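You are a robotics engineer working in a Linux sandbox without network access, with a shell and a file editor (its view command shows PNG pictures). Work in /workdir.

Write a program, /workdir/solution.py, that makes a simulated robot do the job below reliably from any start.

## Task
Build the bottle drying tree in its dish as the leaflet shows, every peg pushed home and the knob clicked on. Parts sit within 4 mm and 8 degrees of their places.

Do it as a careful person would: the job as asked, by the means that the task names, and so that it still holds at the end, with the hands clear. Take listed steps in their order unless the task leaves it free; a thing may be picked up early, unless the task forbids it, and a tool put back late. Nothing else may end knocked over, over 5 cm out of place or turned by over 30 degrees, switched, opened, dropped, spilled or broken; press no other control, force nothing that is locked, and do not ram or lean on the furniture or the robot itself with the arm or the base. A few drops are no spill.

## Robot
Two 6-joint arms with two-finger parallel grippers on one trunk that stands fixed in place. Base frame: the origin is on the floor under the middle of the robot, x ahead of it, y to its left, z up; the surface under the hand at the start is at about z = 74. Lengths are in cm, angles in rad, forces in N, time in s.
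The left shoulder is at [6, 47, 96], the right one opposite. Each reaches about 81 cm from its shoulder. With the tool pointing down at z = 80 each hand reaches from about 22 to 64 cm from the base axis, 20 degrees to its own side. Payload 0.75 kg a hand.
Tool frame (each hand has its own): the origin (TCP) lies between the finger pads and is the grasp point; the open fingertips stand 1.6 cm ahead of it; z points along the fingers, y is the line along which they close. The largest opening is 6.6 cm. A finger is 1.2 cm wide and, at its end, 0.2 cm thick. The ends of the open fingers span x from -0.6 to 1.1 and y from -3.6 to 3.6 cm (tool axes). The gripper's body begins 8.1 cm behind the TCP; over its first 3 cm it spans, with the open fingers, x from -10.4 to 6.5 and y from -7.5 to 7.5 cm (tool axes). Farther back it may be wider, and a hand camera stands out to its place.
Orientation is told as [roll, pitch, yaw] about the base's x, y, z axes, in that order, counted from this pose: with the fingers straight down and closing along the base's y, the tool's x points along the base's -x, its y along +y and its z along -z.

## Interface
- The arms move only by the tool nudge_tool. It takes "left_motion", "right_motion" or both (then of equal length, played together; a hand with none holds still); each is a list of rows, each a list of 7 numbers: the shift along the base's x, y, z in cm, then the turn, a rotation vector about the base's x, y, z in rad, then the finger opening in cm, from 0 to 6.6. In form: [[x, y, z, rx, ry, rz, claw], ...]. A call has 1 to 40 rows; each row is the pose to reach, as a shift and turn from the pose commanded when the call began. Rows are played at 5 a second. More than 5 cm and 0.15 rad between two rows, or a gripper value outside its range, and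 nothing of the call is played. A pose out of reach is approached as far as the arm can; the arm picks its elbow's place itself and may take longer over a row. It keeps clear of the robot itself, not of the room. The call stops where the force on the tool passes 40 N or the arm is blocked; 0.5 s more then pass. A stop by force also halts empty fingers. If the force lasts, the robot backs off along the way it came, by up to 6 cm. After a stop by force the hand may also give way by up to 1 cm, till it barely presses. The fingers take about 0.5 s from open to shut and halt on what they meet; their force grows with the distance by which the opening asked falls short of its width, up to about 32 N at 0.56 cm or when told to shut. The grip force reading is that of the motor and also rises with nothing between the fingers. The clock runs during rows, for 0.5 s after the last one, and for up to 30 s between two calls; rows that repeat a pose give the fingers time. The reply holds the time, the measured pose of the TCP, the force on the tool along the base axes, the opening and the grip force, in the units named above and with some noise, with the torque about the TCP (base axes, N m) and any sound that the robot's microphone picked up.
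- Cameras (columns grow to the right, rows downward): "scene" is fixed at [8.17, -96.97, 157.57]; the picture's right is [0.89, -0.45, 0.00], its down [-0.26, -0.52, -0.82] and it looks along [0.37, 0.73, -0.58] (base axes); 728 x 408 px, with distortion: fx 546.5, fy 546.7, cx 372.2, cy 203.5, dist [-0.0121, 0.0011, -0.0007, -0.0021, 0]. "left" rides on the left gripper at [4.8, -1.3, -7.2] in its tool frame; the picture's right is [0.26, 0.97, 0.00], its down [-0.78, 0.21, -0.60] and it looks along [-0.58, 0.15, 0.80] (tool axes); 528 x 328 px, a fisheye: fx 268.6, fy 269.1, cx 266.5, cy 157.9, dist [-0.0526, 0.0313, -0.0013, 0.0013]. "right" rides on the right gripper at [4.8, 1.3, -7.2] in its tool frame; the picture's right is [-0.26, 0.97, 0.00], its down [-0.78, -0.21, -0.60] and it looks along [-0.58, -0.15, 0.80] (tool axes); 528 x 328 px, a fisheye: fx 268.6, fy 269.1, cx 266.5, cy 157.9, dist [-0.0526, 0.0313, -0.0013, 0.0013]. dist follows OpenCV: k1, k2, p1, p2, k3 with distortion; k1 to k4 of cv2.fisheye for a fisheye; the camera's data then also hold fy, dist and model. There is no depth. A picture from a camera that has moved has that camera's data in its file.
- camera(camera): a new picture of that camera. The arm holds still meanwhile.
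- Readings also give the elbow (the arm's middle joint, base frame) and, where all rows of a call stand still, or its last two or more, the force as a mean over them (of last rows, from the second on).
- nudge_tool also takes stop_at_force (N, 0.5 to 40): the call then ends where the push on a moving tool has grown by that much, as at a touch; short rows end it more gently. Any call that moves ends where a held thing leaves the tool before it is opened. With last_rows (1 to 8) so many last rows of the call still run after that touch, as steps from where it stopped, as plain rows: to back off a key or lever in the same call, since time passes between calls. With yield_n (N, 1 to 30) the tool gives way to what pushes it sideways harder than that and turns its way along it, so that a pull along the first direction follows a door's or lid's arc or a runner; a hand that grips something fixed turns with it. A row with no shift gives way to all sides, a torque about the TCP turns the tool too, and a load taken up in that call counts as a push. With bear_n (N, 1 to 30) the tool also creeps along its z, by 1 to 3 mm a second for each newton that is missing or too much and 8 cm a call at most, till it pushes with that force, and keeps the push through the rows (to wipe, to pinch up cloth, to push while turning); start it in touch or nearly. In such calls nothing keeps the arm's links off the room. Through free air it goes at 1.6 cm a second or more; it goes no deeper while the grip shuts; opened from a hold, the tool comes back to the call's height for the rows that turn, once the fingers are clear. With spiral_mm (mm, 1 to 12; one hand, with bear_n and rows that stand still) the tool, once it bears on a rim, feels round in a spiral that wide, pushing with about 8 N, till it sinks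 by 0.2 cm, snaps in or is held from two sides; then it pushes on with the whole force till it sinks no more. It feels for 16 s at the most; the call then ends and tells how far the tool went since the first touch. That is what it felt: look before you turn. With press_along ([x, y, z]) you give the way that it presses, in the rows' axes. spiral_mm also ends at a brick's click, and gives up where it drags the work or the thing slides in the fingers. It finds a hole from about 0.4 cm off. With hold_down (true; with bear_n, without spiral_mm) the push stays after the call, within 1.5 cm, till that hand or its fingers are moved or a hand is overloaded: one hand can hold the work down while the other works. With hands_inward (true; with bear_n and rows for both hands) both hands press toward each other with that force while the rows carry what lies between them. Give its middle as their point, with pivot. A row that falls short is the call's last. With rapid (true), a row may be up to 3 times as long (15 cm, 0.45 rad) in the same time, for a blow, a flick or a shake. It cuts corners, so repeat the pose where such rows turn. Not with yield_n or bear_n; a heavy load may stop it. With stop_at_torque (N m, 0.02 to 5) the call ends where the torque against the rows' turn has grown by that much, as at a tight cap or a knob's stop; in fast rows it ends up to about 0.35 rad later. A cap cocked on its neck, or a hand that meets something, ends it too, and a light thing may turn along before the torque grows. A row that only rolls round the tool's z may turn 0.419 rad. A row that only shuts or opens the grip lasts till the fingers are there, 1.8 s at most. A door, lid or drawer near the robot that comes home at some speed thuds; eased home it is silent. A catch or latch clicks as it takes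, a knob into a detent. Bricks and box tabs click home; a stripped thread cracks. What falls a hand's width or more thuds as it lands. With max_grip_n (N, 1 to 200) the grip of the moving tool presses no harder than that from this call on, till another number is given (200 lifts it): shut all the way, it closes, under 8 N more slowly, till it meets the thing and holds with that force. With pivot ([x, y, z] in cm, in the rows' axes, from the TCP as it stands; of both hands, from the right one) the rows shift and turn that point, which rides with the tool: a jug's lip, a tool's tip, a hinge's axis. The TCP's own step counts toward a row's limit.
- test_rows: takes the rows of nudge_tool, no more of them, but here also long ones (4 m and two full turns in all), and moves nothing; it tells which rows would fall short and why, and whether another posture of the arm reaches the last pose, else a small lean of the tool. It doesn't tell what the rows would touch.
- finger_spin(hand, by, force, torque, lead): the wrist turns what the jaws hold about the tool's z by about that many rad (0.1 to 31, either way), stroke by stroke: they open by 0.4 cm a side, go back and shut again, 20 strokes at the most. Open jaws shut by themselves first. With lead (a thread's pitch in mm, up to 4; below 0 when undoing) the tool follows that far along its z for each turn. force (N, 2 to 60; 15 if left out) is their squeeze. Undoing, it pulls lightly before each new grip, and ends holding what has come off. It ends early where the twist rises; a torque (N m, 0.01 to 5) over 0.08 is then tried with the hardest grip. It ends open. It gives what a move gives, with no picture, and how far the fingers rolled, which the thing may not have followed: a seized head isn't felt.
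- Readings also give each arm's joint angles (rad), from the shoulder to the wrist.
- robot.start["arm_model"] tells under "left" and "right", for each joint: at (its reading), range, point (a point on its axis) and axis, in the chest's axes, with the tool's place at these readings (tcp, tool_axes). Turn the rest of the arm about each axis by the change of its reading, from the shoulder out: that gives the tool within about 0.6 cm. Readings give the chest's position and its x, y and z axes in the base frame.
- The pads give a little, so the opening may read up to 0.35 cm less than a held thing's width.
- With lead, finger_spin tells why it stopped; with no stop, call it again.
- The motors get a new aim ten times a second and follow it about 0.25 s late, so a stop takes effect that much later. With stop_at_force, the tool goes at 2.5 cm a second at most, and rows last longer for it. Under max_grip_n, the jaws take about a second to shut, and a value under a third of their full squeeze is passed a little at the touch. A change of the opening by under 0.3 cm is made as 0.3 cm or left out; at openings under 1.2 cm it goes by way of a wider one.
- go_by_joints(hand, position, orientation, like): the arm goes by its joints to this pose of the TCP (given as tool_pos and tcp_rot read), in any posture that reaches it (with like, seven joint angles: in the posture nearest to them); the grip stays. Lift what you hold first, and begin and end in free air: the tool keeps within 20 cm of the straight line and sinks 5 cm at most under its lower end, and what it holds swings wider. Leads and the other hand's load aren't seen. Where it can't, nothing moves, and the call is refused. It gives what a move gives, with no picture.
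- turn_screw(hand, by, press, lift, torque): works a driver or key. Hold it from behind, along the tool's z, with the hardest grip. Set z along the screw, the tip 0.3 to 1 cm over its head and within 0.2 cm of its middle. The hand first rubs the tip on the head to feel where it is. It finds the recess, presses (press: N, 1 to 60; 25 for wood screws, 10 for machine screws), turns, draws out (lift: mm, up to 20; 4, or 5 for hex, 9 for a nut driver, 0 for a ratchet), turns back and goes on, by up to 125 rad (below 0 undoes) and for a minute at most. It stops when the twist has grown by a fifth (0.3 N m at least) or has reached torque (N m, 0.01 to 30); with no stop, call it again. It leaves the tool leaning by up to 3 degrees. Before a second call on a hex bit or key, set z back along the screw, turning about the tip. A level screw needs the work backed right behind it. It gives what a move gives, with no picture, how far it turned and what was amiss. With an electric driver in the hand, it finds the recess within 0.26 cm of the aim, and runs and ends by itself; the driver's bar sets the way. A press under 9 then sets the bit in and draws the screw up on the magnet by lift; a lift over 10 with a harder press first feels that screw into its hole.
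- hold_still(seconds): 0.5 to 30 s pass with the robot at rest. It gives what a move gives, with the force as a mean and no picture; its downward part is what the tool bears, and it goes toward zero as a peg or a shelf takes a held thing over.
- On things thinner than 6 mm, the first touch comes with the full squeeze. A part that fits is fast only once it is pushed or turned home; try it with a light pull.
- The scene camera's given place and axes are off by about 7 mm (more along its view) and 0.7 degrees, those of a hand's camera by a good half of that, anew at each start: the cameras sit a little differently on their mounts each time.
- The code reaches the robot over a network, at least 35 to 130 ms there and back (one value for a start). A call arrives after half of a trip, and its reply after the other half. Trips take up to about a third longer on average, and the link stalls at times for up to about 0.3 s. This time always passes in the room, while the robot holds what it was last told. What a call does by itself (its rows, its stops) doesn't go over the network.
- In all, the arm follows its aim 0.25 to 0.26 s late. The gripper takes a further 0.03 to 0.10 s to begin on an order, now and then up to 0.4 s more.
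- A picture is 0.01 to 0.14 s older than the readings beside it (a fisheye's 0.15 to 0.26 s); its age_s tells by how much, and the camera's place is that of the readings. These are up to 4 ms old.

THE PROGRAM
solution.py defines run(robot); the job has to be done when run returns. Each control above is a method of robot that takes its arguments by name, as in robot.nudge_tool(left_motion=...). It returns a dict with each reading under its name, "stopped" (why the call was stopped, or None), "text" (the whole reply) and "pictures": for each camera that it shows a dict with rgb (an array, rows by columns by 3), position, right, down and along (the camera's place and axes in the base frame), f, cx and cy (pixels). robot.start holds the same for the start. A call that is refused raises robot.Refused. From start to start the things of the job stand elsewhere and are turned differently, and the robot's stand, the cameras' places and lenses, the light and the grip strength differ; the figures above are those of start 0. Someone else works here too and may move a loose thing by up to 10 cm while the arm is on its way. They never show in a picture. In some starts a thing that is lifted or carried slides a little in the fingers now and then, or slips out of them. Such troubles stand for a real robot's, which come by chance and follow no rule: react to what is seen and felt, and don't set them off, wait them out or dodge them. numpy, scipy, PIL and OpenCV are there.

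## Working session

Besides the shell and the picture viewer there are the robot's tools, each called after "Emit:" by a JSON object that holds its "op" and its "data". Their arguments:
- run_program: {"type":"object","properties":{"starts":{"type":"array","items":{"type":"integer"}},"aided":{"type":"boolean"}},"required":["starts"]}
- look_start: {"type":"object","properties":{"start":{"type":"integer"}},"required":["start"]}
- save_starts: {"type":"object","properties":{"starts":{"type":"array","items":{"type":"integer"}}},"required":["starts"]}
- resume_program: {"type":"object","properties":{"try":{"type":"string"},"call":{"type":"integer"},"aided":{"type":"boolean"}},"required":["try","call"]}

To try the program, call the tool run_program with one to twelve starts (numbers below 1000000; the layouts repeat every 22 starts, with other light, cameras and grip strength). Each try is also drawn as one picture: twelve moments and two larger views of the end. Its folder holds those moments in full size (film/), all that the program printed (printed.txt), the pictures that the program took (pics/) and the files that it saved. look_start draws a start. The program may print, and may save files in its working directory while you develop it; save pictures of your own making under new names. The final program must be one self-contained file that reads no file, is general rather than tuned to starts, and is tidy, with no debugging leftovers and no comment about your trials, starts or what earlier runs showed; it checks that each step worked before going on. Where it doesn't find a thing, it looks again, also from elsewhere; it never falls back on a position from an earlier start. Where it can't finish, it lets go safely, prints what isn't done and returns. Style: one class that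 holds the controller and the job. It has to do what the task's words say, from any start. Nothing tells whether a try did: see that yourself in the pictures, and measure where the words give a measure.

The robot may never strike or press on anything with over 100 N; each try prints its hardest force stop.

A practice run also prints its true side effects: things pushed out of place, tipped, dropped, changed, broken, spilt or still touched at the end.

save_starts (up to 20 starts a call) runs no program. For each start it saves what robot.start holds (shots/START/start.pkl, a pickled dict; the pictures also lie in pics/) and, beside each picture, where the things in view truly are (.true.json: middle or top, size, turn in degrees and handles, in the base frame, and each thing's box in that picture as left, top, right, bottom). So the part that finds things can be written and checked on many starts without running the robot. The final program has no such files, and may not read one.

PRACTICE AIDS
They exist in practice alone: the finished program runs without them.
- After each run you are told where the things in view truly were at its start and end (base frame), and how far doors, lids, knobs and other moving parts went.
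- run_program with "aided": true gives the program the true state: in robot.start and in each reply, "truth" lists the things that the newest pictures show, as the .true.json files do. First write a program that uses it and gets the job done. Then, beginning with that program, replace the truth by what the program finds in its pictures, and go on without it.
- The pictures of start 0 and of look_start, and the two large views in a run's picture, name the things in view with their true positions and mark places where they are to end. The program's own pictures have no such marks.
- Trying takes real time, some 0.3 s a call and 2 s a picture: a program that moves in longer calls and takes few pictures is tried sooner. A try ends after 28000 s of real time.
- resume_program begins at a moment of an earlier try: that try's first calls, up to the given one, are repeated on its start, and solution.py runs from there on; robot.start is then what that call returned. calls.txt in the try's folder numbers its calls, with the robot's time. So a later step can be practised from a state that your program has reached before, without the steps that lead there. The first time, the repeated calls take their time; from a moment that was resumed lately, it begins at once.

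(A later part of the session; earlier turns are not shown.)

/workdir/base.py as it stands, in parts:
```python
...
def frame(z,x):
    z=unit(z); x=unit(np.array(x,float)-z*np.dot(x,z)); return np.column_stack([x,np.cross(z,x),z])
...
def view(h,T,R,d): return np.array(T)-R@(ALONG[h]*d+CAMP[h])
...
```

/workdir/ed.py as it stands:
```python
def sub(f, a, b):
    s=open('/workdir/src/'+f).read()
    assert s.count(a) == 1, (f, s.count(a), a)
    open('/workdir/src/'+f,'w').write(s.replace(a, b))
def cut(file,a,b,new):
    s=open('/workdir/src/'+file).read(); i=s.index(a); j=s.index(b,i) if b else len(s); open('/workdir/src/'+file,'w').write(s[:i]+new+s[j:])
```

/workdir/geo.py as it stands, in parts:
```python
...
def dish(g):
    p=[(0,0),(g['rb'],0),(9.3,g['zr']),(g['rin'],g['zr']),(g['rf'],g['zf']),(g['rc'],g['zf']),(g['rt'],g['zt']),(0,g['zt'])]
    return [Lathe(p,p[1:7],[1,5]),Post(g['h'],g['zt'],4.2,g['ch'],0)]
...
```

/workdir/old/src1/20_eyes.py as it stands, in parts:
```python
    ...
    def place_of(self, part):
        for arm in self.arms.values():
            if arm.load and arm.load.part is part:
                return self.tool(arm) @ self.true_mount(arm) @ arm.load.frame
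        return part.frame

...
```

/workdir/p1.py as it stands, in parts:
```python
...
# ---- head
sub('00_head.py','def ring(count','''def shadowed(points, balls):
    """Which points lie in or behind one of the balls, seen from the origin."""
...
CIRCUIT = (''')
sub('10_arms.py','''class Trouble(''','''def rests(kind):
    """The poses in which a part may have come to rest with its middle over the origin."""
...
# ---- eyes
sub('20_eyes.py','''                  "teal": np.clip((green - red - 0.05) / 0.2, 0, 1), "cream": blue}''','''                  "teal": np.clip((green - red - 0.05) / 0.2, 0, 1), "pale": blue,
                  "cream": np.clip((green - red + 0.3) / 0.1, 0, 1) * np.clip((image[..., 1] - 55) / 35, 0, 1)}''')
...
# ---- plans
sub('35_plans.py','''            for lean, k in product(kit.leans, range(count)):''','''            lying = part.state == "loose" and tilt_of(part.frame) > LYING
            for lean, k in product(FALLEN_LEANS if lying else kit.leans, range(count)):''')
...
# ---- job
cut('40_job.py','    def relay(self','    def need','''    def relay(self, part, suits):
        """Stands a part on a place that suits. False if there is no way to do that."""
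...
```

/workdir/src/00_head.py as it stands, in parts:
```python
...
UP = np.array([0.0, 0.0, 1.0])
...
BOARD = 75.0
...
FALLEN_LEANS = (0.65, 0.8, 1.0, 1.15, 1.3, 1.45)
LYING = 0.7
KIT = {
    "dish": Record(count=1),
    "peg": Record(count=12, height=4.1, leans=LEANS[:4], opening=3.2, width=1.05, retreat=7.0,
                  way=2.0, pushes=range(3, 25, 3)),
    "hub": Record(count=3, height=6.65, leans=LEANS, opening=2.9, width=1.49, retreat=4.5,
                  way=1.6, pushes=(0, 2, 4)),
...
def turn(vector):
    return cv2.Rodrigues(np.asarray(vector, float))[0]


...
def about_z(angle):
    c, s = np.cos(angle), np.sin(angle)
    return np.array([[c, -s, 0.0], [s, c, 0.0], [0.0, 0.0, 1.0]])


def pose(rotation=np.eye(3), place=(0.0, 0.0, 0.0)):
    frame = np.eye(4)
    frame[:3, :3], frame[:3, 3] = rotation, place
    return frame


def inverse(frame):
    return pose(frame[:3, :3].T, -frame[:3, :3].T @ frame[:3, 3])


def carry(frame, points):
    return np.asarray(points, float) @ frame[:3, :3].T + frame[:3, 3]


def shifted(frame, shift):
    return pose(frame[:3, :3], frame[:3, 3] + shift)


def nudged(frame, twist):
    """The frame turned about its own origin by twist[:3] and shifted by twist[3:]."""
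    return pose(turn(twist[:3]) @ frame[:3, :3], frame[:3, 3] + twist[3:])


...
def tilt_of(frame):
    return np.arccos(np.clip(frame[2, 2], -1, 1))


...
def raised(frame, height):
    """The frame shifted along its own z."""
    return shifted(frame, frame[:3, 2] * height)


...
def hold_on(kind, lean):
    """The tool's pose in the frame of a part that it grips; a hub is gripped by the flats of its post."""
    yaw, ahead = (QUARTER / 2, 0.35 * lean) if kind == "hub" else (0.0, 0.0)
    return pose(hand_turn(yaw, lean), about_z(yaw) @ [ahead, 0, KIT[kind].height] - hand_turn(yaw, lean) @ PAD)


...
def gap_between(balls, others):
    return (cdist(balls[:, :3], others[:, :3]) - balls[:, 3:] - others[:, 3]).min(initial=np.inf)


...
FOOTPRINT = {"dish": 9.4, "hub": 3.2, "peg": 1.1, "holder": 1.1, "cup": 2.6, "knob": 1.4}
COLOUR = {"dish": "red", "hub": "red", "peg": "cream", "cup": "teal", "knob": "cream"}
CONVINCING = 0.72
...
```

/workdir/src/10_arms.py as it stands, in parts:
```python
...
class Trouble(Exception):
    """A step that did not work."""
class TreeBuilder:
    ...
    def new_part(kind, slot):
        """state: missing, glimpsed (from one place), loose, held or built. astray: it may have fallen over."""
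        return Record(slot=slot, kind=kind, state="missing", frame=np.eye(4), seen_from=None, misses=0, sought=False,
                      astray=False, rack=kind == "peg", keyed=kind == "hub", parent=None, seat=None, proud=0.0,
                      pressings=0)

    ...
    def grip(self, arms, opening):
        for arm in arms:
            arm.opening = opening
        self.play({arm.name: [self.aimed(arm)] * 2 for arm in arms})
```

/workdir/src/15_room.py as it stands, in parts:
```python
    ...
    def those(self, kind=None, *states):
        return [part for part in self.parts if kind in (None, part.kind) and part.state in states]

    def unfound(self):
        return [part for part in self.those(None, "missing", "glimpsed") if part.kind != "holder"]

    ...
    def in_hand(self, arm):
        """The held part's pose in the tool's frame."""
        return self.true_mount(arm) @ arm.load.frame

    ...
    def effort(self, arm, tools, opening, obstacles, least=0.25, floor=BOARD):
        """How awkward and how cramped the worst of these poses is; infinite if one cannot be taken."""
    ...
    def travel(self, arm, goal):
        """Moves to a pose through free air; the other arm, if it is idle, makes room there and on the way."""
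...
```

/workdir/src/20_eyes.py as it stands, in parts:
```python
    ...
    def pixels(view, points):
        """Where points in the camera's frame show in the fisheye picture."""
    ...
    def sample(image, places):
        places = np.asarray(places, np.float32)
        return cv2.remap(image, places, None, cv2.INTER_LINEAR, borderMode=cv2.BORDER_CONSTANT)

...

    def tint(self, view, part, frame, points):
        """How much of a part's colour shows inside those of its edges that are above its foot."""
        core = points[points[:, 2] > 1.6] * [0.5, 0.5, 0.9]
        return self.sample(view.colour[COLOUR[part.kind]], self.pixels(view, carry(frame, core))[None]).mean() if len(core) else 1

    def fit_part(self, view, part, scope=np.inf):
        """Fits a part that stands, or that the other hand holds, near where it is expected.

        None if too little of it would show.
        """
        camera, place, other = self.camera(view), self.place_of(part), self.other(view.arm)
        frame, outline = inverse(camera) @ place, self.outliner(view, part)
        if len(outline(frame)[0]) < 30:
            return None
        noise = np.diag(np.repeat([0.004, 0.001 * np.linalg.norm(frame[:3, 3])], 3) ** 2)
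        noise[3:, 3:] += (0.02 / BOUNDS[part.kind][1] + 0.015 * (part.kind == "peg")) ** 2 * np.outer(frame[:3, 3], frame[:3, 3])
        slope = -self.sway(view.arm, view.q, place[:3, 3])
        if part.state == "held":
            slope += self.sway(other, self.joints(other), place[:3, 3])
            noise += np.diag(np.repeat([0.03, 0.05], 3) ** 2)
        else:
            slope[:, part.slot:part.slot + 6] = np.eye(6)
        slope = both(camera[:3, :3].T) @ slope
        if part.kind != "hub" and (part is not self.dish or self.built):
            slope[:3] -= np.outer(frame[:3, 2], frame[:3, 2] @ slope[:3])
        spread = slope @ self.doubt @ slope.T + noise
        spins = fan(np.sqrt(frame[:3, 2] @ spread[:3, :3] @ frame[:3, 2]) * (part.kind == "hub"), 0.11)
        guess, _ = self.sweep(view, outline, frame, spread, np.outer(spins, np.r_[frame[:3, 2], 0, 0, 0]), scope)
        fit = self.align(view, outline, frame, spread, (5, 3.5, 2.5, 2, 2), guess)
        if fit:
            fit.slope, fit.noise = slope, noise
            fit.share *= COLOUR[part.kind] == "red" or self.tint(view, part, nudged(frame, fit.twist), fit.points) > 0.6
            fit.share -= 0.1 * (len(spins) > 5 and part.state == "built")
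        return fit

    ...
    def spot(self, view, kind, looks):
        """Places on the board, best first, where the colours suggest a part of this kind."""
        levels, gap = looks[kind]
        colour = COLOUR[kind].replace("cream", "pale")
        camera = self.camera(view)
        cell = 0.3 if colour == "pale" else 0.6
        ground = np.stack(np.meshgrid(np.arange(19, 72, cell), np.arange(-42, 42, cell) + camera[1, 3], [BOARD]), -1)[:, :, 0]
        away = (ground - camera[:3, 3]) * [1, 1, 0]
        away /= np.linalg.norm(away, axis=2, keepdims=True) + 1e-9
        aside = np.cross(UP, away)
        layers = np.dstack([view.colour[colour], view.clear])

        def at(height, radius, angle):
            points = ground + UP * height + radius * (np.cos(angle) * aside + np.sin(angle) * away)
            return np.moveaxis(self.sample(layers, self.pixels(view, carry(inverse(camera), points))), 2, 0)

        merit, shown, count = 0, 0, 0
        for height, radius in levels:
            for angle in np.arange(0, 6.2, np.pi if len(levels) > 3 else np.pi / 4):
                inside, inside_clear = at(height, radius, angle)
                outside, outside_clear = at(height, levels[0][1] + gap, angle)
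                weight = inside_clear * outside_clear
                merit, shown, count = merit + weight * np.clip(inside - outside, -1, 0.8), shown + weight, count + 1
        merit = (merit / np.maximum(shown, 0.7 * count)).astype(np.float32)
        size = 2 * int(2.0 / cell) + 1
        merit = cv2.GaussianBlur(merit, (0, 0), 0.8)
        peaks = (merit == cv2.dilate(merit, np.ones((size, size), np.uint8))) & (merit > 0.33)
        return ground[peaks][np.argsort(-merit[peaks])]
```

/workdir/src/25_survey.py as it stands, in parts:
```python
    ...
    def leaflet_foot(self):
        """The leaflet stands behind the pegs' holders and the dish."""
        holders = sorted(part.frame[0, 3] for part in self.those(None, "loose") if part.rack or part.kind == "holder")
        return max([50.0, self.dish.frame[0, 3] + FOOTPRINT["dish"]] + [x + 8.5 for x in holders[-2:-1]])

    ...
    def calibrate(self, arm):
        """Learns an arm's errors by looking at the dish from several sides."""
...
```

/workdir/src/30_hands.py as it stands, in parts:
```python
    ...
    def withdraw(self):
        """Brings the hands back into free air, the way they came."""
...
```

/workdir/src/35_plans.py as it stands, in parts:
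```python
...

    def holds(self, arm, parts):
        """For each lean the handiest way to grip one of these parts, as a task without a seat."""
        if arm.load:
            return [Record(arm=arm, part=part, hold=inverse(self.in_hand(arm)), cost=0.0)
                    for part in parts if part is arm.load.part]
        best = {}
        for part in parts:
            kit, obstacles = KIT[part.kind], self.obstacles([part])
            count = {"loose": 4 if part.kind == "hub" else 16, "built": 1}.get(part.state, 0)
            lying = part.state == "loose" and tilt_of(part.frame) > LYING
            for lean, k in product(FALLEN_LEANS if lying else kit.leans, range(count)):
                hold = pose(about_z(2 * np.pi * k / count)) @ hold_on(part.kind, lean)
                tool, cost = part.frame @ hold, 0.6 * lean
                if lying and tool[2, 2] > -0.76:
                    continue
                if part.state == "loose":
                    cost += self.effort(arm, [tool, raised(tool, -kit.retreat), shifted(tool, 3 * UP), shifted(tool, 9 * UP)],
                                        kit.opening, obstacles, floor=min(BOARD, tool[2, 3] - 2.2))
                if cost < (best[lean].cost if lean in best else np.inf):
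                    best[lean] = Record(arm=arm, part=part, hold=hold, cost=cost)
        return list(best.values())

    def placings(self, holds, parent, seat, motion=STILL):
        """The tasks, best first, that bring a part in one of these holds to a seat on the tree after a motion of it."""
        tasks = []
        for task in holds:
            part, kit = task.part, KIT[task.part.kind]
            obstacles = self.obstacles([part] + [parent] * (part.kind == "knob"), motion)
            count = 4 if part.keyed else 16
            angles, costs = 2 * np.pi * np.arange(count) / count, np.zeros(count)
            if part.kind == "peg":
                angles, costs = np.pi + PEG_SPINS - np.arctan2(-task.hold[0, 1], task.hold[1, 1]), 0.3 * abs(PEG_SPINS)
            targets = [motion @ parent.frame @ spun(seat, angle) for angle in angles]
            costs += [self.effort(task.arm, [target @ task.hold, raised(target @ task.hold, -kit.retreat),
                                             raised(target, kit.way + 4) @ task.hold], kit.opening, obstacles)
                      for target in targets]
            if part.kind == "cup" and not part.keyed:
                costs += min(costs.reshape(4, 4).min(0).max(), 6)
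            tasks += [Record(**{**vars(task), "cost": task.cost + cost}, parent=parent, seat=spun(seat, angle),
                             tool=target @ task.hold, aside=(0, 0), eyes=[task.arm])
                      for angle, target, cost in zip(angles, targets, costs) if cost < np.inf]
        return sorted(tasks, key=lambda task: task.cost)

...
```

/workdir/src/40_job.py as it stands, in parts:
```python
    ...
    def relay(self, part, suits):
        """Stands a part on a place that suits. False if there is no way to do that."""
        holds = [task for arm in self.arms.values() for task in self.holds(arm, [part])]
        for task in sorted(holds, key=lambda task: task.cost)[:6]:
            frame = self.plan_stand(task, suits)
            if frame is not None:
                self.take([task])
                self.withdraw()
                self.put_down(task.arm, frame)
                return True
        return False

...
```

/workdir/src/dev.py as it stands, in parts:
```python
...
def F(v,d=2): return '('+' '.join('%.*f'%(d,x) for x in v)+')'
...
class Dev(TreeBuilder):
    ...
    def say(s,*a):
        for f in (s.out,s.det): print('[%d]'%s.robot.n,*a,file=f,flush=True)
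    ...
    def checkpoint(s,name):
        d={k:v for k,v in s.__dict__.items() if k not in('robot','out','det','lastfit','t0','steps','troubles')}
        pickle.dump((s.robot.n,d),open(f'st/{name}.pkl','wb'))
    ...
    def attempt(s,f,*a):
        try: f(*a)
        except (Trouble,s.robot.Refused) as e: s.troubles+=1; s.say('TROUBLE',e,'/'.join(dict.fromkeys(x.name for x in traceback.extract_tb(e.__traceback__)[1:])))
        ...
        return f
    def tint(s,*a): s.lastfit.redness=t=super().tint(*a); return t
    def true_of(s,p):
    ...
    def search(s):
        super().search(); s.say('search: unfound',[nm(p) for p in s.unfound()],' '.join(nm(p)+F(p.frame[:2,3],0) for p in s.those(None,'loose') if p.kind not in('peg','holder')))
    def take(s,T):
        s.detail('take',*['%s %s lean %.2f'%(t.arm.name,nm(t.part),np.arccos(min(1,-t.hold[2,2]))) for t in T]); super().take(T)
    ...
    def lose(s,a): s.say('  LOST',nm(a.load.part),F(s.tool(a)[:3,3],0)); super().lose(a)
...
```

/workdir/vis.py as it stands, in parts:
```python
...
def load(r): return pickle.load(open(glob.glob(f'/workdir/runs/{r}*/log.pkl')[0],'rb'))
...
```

View /workdir/v/a.png

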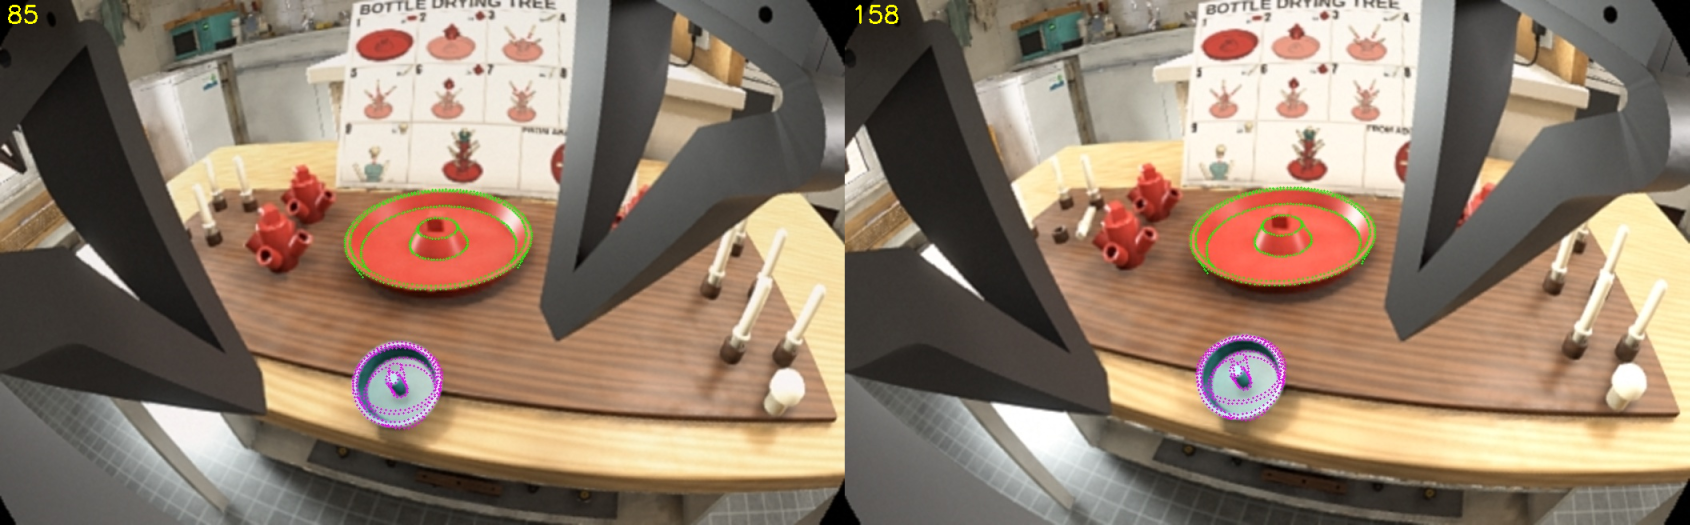

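```bash
cd /workdir && cat > p2.py <<'E'
from ed import sub,cut
sub('20_eyes.py','''            fit.share *= COLOUR[part.kind] == "red" or self.tint(view, part, nudged(frame, fit.twist), fit.points) > 0.6
''','''            fit.share *= COLOUR[part.kind] != "pale" or self.creamy(view, nudged(frame, fit.twist), fit.points)
''')
cut('20_eyes.py','    def tint(','    def fit_part','''    def creamy(self, view, frame, points):
        """Whether a part's colour is cream between those of its edges that are above its foot."""
        core = points[points[:, 2] > 1.6] * [0.5, 0.5, 0.9]
        return len(core) > 0 and self.sample(view.colour["cream"], self.pixels(view, carry(frame, core))[None]).mean() > 0.6

''')
sub('00_head.py','"peg": "cream", "cup": "teal", "knob": "cream"}','"peg": "pale", "cup": "teal", "knob": "pale"}')
sub('20_eyes.py','''        levels, gap = looks[kind]
        colour = COLOUR[kind].replace("cream", "pale")
        camera = self.camera(view)
''','''        (levels, gap), colour, camera = looks[kind], COLOUR[kind], self.camera(view)
''')
sub('dev.py','def tint(s,*a): s.lastfit.redness=t=super().tint(*a); return t','def creamy(s,*a): s.lastfit.redness=t=super().creamy(*a); return t')
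sub('10_arms.py','''astray=False, rack=kind == "peg", keyed=kind == "hub", parent=None, seat=None, proud=0.0,
                      pressings=0)''','''astray=kind == "cup", rack=kind == "peg", keyed=kind == "hub", parent=None, seat=None,
                      proud=0.0, pressings=0)''')
cut('35_plans.py','    def holds(self','    def placings','''    def holds(self, arm, parts):
        """For each style of grip the handiest way to grip one of these parts, as a task without a seat."""
        if arm.load:
            return [Record(arm=arm, part=part, hold=inverse(self.in_hand(arm)), cost=0.0)
                    for part in parts if part is arm.load.part]
        best = {}
        for part in parts:
            kit, obstacles, lying = KIT[part.kind], self.obstacles([part]), part in self.lying(part.kind)
            count = {"loose": 4 if part.kind == "hub" else 16, "built": 1}.get(part.state, 0)
            styles = product(FALLEN_LEANS, kit.shifts) if lying else product(kit.leans, [0.0])
            for (lean, shift), k in product(styles, range(count)):
                hold = pose(about_z(2 * np.pi * k / count), shift * UP) @ hold_on(part.kind, lean)
                tool, cost = part.frame @ hold, 0.6 * lean + 0.1 * shift
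                if lying and tool[2, 2] > -0.76:
                    continue
                if part.state == "loose":
                    cost += self.effort(arm, [tool, raised(tool, -kit.retreat), shifted(tool, 3 * UP), shifted(tool, 9 * UP)],
                                        kit.opening, obstacles, floor=min(BOARD, tool[2, 3] - 2.2))
                if cost < (best[lean, shift].cost if (lean, shift) in best else np.inf):
                    best[lean, shift] = Record(arm=arm, part=part, hold=hold, cost=cost)
        return list(best.values())

''')
sub('35_plans.py','product(FALLEN_LEANS, kit.shifts) if lying else product(kit.leans, [0.0])','product(FALLEN_LEANS if lying else kit.leans, (0.0, 1.3, 2.6) if lying and part.kind == "peg" else (0.0,))')
sub('40_job.py','key=lambda task: task.cost)[:6]:','key=lambda task: task.cost):')
E
python3 p2.py; cat > x1.py <<'E'
MAXTROUBLE=99
def truth(s,kind):
    return [(F(t['centre'],1),t['tilt']) for t in s.robot.truth or [] if t['name'].split()[-1]==kind and (t['tilt']>1 or kind in('cup','knob'))]
def job(s):
    rng=np.random.default_rng(int(abs(s.reading['left_tool_pos'][0])*100))
    for a in s.arms.values():
        if not a.calibrated: s.calibrate(a)
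    s.search()
    if s.unfound(): s.search()
    for kind in ('peg',)*4:
        s.checkpoint('%d'%s.robot.n)
        try:
            T=[t for a in s.arms.values() for t in s.holds(a,[p for p in s.those(kind,'loose') if tilt_of(p.frame)<LYING])]
            t=min(T,key=lambda t:t.cost+rng.uniform(0,.5)-.5*(not t.part.rack)); a=t.arm; p=t.part
            s.take([t]); s.withdraw()
            C=[np.array([s.leaflet_foot()+x,s.dish.frame[1,3]-a.sign*y,78+rng.uniform(0,6)]) for x in range(-27,-8,2) for y in range(10,26,2)]
            c=max(C,key=lambda c:gap_between(np.array([[c[0],c[1],77,1]]),s.obstacles()))
            s.travel(a,pose(turn(rng.normal(0,.15,3)),c)@pose(s.place_of(p)[:3,:3])@inverse(s.in_hand(a)))
            s.grip([a],4.5); s.lose(a); s.say('DROP',kind,F(c,0)); s.robot.hold_still(seconds=1.5)
        except Trouble as e: s.say('setup trouble',e); s.attempt(s.withdraw); continue
        for k in range(4):
            s.checkpoint('%d'%s.robot.n); s.attempt(s.withdraw)
            if not all(x.sought for x in s.unfound()): s.search()
            s.say(' state',p.state,F(p.frame[:3,3],1),'tilt %.0f'%np.degrees(tilt_of(p.frame)),truth(s,kind))
            if a.load: s.attempt(s.set_aside,a); continue
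            if p.state!='loose' or tilt_of(p.frame)<LYING: break
            def f():
                if not s.relay(p,lambda *_:True): raise Trouble('no relay')
                s.attempt(s.expect,[a],[p])
            n=s.robot.n; s.attempt(f)
            if n==s.robot.n: break
        if p.state=='missing': p.kind='holder'
E
./build.sh x1.py
```

```text
(no output)
```

Emit:
{"op": "run_program", "data": {"starts": [0,14,16,2], "aided": true}}

```text
start 0: the program ran to its end; ended at 186 s after 116 calls; force stops 0; side effects: none; picture: runs/031_start0/film.png
truly, at the start (base frame, cm): bottle tree dish middle [49.5, -4.3, 77.1], turned -78.0 degrees; bottle tree hub middle [56.3, 17.0, 78.5], turned 88.0 degrees; bottle peg middle [41.3, 24.0, 79.1], turned -90.0 degrees; bottle peg middle [49.8, 23.9, 79.1], turned -90.0 degrees; bottle peg middle [58.3, 23.9, 79.1], turned -90.0 degrees; bottle peg middle [41.3, 30.0, 79.1], turned -90.0 degrees; bottle tree hub middle [56.5, -22.1, 78.5], turned -90.0 degrees; bottle peg middle [49.8, 29.9, 79.1], turned -90.0 degrees; bottle peg middle [58.3, 29.9, 79.1], turned -90.0 degrees; bottle peg middle [41.0, -33.0, 79.1], turned -90.0 degrees; bottle peg middle [49.5, -33.1, 79.1], turned -90.0 degrees; bottle tree hub middle [43.6, 14.1, 78.5], turned -105.0 degrees; bottle peg middle [58.0, -33.1, 79.1], turned -90.0 degrees; bottle peg middle [40.9, -39.0, 79.1], turned -90.0 degrees; bottle peg middle [49.4, -39.1, 79.1], turned -90.0 degrees; bottle peg middle [57.9, -39.1, 79.1], turned -90.0 degrees
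truly, at the end (base frame, cm): bottle tree dish middle [49.5, -4.3, 77.1], turned -78.0 degrees; bottle tree hub middle [52.0, 20.2, 78.5], turned 87.0 degrees; bottle peg middle [41.3, 24.0, 79.1], turned -90.0 degrees; bottle peg middle [48.4, 12.1, 75.8], turned -40.0 degrees; bottle peg middle [58.3, 23.9, 79.1], turned -90.0 degrees; bottle peg middle [41.3, 30.0, 79.1], turned -90.0 degrees; bottle tree hub middle [56.6, -22.1, 78.5], turned -90.0 degrees; bottle peg middle [49.8, 29.9, 79.1], turned -90.0 degrees; bottle peg middle [58.3, 29.9, 79.1], turned -90.0 degrees; bottle peg middle [41.0, -33.0, 79.1], turned -90.0 degrees; bottle peg middle [44.1, -16.6, 75.8], turned -175.0 degrees; bottle tree hub middle [43.6, 14.1, 78.5], turned -105.0 degrees; bottle peg middle [58.0, -33.1, 79.1], turned -90.0 degrees; bottle peg middle [40.9, -39.0, 79.1], turned -90.0 degrees; bottle peg middle [49.4, -39.1, 79.1], turned -90.0 degrees; bottle peg middle [45.9, -20.2, 75.8], turned -20.0 degrees

start 14: the program ran to its end; ended at 253 s after 159 calls; force stops 0; side effects: tree peg8 on the floor; picture: runs/031_start14/film.png
truly, at the start (base frame, cm): bottle tree dish middle [41.6, -4.1, 77.1], turned -90.0 degrees; bottle tree hub middle [46.3, 13.4, 78.5], turned -90.0 degrees; bottle peg middle [30.8, 24.5, 79.1], turned -90.0 degrees; bottle peg middle [39.3, 24.4, 79.1], turned -90.0 degrees; bottle peg middle [47.8, 24.4, 79.1], turned -90.0 degrees; bottle peg middle [30.9, 30.5, 79.1], turned -90.0 degrees; bottle tree hub middle [46.0, -21.6, 78.5], turned -90.0 degrees; bottle peg middle [39.4, 30.4, 79.1], turned -90.0 degrees; bottle peg middle [47.9, 30.4, 79.1], turned -90.0 degrees; bottle peg middle [30.4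, -32.5, 79.1], turned -90.0 degrees; bottle peg middle [38.9, -32.6, 79.1], turned -90.0 degrees; bottle tree hub middle [35.6, 15.0, 78.5], turned -170.0 degrees; bottle peg middle [47.4, -32.6, 79.1], turned -90.0 degrees; bottle peg middle [30.4, -38.5, 79.1], turned -90.0 degrees; bottle peg middle [38.9, -38.6, 79.1], turned -90.0 degrees; bottle peg middle [47.4, -38.6, 79.1], turned -90.0 degrees
truly, at the end (base frame, cm): bottle tree dish middle [41.6, -4.1, 77.1], turned -90.0 degrees; bottle tree hub middle [46.3, 13.4, 78.5], turned -90.0 degrees; bottle peg middle [30.8, 24.5, 79.1], turned -90.0 degrees; bottle peg middle [39.3, 24.4, 79.1], turned -90.0 degrees; bottle peg middle [47.8, 24.4, 79.1], turned -90.0 degrees; bottle peg middle [30.9, 30.5, 79.1], turned -90.0 degrees; bottle tree hub middle [46.0, -21.6, 78.5], turned -90.0 degrees; bottle peg middle [39.4, 30.4, 79.1], turned -90.0 degrees; bottle peg middle [47.9, 30.4, 79.1], turned -90.0 degrees; bottle peg middle [30.4, -32.5, 79.1], turned -90.0 degrees; bottle tree hub middle [35.6, 15.0, 78.5], turned -170.0 degrees; bottle peg middle [47.4, -32.6, 79.1], turned -90.0 degrees; bottle peg middle [30.4, -38.5, 79.1], turned -90.0 degrees; bottle peg middle [29.3, -19.9, 79.1], turned -97.0 degrees; bottle peg middle [47.4, -38.6, 79.1], turned -90.0 degrees; teal stopper cup middle [22.3, -4.7, 76.9], turned 149.0 degrees

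start 16: the program ran to its end; ended at 403 s after 224 calls; force stops 0; side effects: tree peg5 on the floor; picture: runs/031_start16/film.png
truly, at the start (base frame, cm): bottle tree dish middle [51.9, -11.1, 77.1], turned -90.0 degrees; bottle tree hub middle [56.3, 6.4, 78.5], turned -90.0 degrees; bottle peg middle [40.7, 17.3, 79.1], turned -90.0 degrees; bottle peg middle [49.2, 17.4, 79.1], turned -90.0 degrees; bottle peg middle [57.7, 17.5, 79.1], turned -90.0 degrees; bottle peg middle [40.7, 23.3, 79.1], turned -90.0 degrees; bottle tree hub middle [56.7, -32.4, 78.5], turned 106.0 degrees; bottle peg middle [49.2, 23.4, 79.1], turned -90.0 degrees; bottle peg middle [57.7, 23.5, 79.1], turned -90.0 degrees; bottle peg middle [41.2, -39.7, 79.1], turned -90.0 degrees; bottle peg middle [49.7, -39.6, 79.1], turned -90.0 degrees; bottle tree hub middle [46.5, 4.7, 78.5], turned 11.0 degrees; bottle peg middle [58.2, -39.5, 79.1], turned -90.0 degrees; bottle peg middle [41.2, -45.7, 79.1], turned -90.0 degrees; bottle peg middle [49.7, -45.6, 79.1], turned -90.0 degrees; bottle peg middle [58.2, -45.5, 79.1], turned -90.0 degrees
truly, at the end (base frame, cm): bottle tree dish middle [51.9, -11.1, 77.1], turned -90.0 degrees; bottle tree hub middle [56.3, 6.4, 78.5], turned -90.0 degrees; bottle peg middle [40.7, 17.3, 79.1], turned -90.0 degrees; bottle peg middle [39.4, -33.3, 75.8], turned 21.0 degrees; bottle peg middle [57.7, 17.5, 79.1], turned -90.0 degrees; bottle peg middle [40.7, 23.3, 79.1], turned -90.0 degrees; bottle tree hub middle [56.7, -32.4, 78.5], turned 104.0 degrees; bottle peg middle [57.7, 23.5, 79.1], turned -90.0 degrees; bottle peg middle [41.2, -39.7, 79.1], turned -90.0 degrees; bottle peg middle [49.7, -39.6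, 79.1], turned -90.0 degrees; bottle tree hub middle [46.5, 4.7, 78.5], turned 11.0 degrees; bottle peg middle [58.2, -39.5, 79.1], turned -90.0 degrees; bottle peg middle [41.2, -45.7, 79.1], turned -90.0 degrees; bottle peg middle [49.7, -45.6, 79.1], turned -90.0 degrees; bottle peg middle [58.2, -45.5, 79.1], turned -90.0 degrees; teal stopper cup middle [32.6, -13.5, 76.8], turned 6.0 degrees

start 2: the program ran to its end; ended at 335 s after 203 calls; force stops 0; side effects: none; picture: runs/031_start2/film.png
truly, at the start (base frame, cm): bottle tree dish middle [57.1, 4.7, 77.1], turned -91.0 degrees; bottle tree hub middle [59.9, 24.5, 78.5], turned 95.0 degrees; bottle peg middle [46.4, 33.3, 79.1], turned -91.0 degrees; bottle peg middle [54.9, 33.2, 79.1], turned -91.0 degrees; bottle peg middle [63.4, 33.2, 79.1], turned -91.0 degrees; bottle peg middle [46.5, 39.3, 79.1], turned -91.0 degrees; bottle tree hub middle [40.1, -14.1, 78.5], turned -17.0 degrees; bottle peg middle [55.0, 39.2, 79.1], turned -91.0 degrees; bottle peg middle [63.5, 39.2, 79.1], turned -91.0 degrees; bottle peg middle [45.8, -23.7, 79.1], turned -91.0 degrees; bottle peg middle [54.3, -23.8, 79.1], turned -91.0 degrees; bottle tree hub middle [41.4, 22.5, 78.5], turned 115.0 degrees; bottle peg middle [62.8, -23.8, 79.1], turned -91.0 degrees; bottle peg middle [45.8, -29.7, 79.1], turned -91.0 degrees; bottle peg middle [54.3, -29.8, 79.1], turned -91.0 degrees; bottle peg middle [62.8, -29.8, 79.1], turned -91.0 degrees
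truly, at the end (base frame, cm): bottle tree dish middle [57.1, 4.7, 77.1], turned -91.0 degrees; bottle tree hub middle [59.9, 24.5, 78.5], turned 95.0 degrees; bottle peg middle [46.4, 33.3, 79.1], turned -91.0 degrees; bottle peg middle [50.7, 28.6, 79.1], turned -91.0 degrees; bottle peg middle [63.4, 33.2, 79.1], turned -91.0 degrees; bottle peg middle [39.1, 9.6, 75.5], turned -161.0 degrees; bottle tree hub middle [40.1, -14.1, 78.5], turned -17.0 degrees; bottle peg middle [50.3, 15.0, 75.8], turned 14.0 degrees; bottle peg middle [63.5, 39.2, 79.1], turned -91.0 degrees; bottle peg middle [51.1, -11.2, 79.1], turned -83.0 degrees; bottle peg middle [54.3, -23.8, 79.1], turned -91.0 degrees; bottle tree hub middle [47.7, 20.2, 78.5], turned 116.0 degrees; bottle peg middle [62.8, -23.8, 79.1], turned -91.0 degrees; bottle peg middle [45.8, -29.7, 79.1], turned -91.0 degrees; bottle peg middle [54.3, -29.8, 79.1], turned -91.0 degrees; bottle peg middle [62.8, -29.8, 79.1], turned -91.0 degrees
```

```bash
cd /workdir && for k in 0 14 16 2; do echo "== $k"; cut -c1-170 runs/031_start$k/dev.txt | sed 's/dish0.*//' | grep -vE "thud|LOST"; done
```

```text
== 0
[44] search: unfound [] 
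[56] DROP peg (45 -22 82)
[61] search: unfound [] 
[61]  state loose (45.5 -21.8 75.0) tilt 1 []
[73] DROP peg (45 -22 83)
[80] search: unfound [] 
[80]  state loose (45.0 -20.2 75.1) tilt 89 [('(44.4 -16.6 75.8)', 93)]
[80] TROUBLE no relay f
[92] DROP peg (57 8 80)
[99] search: unfound [] 
[99]  state loose (51.4 14.4 76.2) tilt 97 [('(48.4 12.1 75.8)', 93), ('(44.4 -16.6 75.8)', 93)]
[99] TROUBLE no relay f
[111] DROP peg (47 -26 81)
[116] search: unfound [] 
[116]  state loose (44.6 -23.6 75.4) tilt 92 [('(48.4 12.1 75.8)', 93), ('(44.1 -16.6 75.8)', 93), ('(45.9 -20.2 75.8)', 93)]
[116] TROUBLE no relay f
[116] END t=186 real 217 {'hub': 3, 'peg': 12, 'cup': 1, 'knob': 1} pegs 0 proud max -9.00 z(78.5 78.5 78.5) true yaws -78 dish moved 0.0 0
== 14
[79] search: unfound [] 
[91] DROP peg (30 -19 79)
[96] search: unfound [] 
[96]  state loose (30.1 -19.2 75.0) tilt 1 []
[108] DROP peg (30 -19 80)
[117]   gone peg7 glimpsed (21 -10)
[125] search: unfound [] 
[125]  state loose (18.9 -8.3 76.6) tilt 93 [('(10.0 -39.2 0.8)', 93)]
[125] TROUBLE no relay f
[137] DROP peg (30 -19 81)
[142] search: unfound [] 
[142]  state loose (30.5 -19.4 75.0) tilt 1 [('(10.0 -39.2 0.8)', 93)]
[154] DROP peg (30 -19 83)
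[159] search: unfound [] 
[159]  state loose (30.5 -19.5 75.0) tilt 0 [('(10.0 -39.2 0.8)', 93)]
[159] END t=253 real 293 {'hub': 3, 'peg': 12, 'cup': 1, 'knob': 1} pegs 0 proud max -9.00 z(78.5 78.5 78.5) true yaws -90 dish moved 0.0 0
== 16
[32]   gone cup16 glimpsed (35 -11)
[52] search: unfound [] 
[65] DROP peg (40 -1 79)
[71] search: unfound [] 
[71]  state loose (39.2 -1.3 75.0) tilt 1 []
[83] DROP peg (40 -27 81)
[90] search: unfound [] 
[90]  state loose (39.4 -29.1 75.8) tilt 98 [('(39.4 -33.3 75.8)', 93)]
[90] TROUBLE no relay f
[102] DROP peg (40 -1 82)
[108] search: unfound [] 
[108]  state loose (38.4 -0.3 75.9) tilt 93 [('(39.4 -33.3 75.8)', 93), ('(39.2 -4.4 75.8)', 93)]
[117]   got r peg4 off (0.02 -0.14 0.29) (0 -0 -0) w 1.03
[118] put_down peg4 (38 -21)
[131] TROUBLE the peg is not where it was expect
[135] search: unfound [] 
[135]  state loose (37.5 -20.9 75.0) tilt 1 [('(39.4 -33.3 75.8)', 93)]
[147] DROP peg (48 -27 78)
[152] search: unfound [] 
[152]  state loose (54.5 -31.9 75.6) tilt 86 [('(39.4 -33.3 75.8)', 93), ('(51.0 -30.6 75.8)', 93)]
[162]   got r peg4 off (-0.24 0.13 0.18) (0 -0 -0) w 1.32
[163] put_down peg4 (38 -5)
[165]   load right peg4 ['LOADX n199 sh0.46 su9 (0 0 0)(0.00 0.00 0.00)']
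[176]   gone peg4 loose (38 -5)
[176] TROUBLE the peg is not where it was expect
[198]   gone peg4 glimpsed (24 -14)
[212]   gone peg4 glimpsed (47 -46)
[224] search: unfound ['peg4'] 
[224]  state missing (47.0 -45.7 75.0) tilt 0 [('(39.4 -33.3 75.8)', 93), ('(55.9 -10.6 0.8)', 93)]
[224] END t=403 real 486 {'hub': 3, 'peg': 12, 'cup': 1, 'knob': 1} pegs 1 proud max -9.00 z(78.5 78.5 78.5) true yaws -90 dish moved 0.0 0
== 2
[36] search: unfound [] 
[45]   got l peg7 off (0.04 0.08 0.30) (-0 -0 0) w 1.06
[48] DROP peg (51 21 84)
[65] search: unfound [] 
[65]  state loose (51.5 18.5 75.0) tilt 89 [('(50.3 15.0 75.8)', 93)]
[65] TROUBLE no relay f
[77] DROP peg (51 29 79)
[84] search: unfound [] 
[84]  state loose (47.3 31.9 75.9) tilt 95 [('(44.1 29.1 75.8)', 93), ('(50.3 15.0 75.8)', 93)]
[93]   got l peg8 off (-0.25 -0.22 0.42) (1 -0 0) w 1.04
[94] put_down peg8 (43 11)
[96]   load left peg8 ['LOADX n101 sh0.50 su7 (0 0 0)(0.00 0.00 0.00)']
[107]   gone peg7 loose (51 18)
[107] TROUBLE the peg is not where it was expect
[129]   gone peg8 glimpsed (65 -32)
[159]   gone peg8 glimpsed (67 -25)
[167]   gone peg7 glimpsed (25 -12)
[167] search: unfound ['peg7', 'peg8'] 
[167]  state missing (67.1 -24.7 75.0) tilt 0 [('(39.1 9.6 75.5)', 104), ('(50.3 15.0 75.8)', 93)]
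[179] DROP peg (51 -11 80)
[186] search: unfound [] 
[186]  state loose (51.3 -11.4 75.0) tilt 1 [('(39.1 9.6 75.5)', 104), ('(50.3 15.0 75.8)', 93)]
[198] DROP peg (51 29 84)
[203] search: unfound [] 
[203]  state loose (51.1 28.7 75.0) tilt 1 [('(39.1 9.6 75.5)', 104), ('(50.3 15.0 75.8)', 93)]
[203] END t=335 real 409 {'hub': 3, 'peg': 12, 'cup': 1, 'knob': 1} pegs 0 proud max -9.00 z(78.5 78.5 78.5) true yaws -91 dish moved 0.0 0
```

```bash
cd /workdir && ls && wc -l src/* && cat build.sh && cat x.py
```

```text
__pycache__
an1.py
base.py
build.sh
cal1.py
cal2.py
cal3.py
cal4.pkl
cal4.py
cal5.py
cal6.py
cal7.py
cal8.py
cal9.py
d1.txt
d2.txt
dry.py
e1.py
e2.py
e3.py
ed.py
geo.py
kin.py
layouts.py
old
ov
ov.py
p1.py
p2.py
ph.py
ph1.pkl
ph1.txt
ph2.pkl
ph2.txt
ph3.py
pics
rp.py
runs
shots
solution.py
src
start0
t.py
t1.py
t2.py
t3.py
v
vis.py
x.py
x1.py
x2.py
x3.py
x4.py
x5.py
x6.py
x7.py
x8.py
x9.py
xl.py
   356 src/00_head.py
   233 src/10_arms.py
   160 src/15_room.py
   387 src/20_eyes.py
   216 src/25_survey.py
   308 src/30_hands.py
   130 src/35_plans.py
   134 src/40_job.py
   152 src/dev.py
     6 src/zz_run.py
  2082 total
#!/bin/bash
cd /workdir; if [ -z "$1" ]; then cat src/[0-9]*.py src/zz_run.py > solution.py; else cat src/[0-9]*.py src/dev.py "$@" > solution.py; fi; python3 -m py_compile solution.py
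MAXTROUBLE=6; MAXREAL=3600
```

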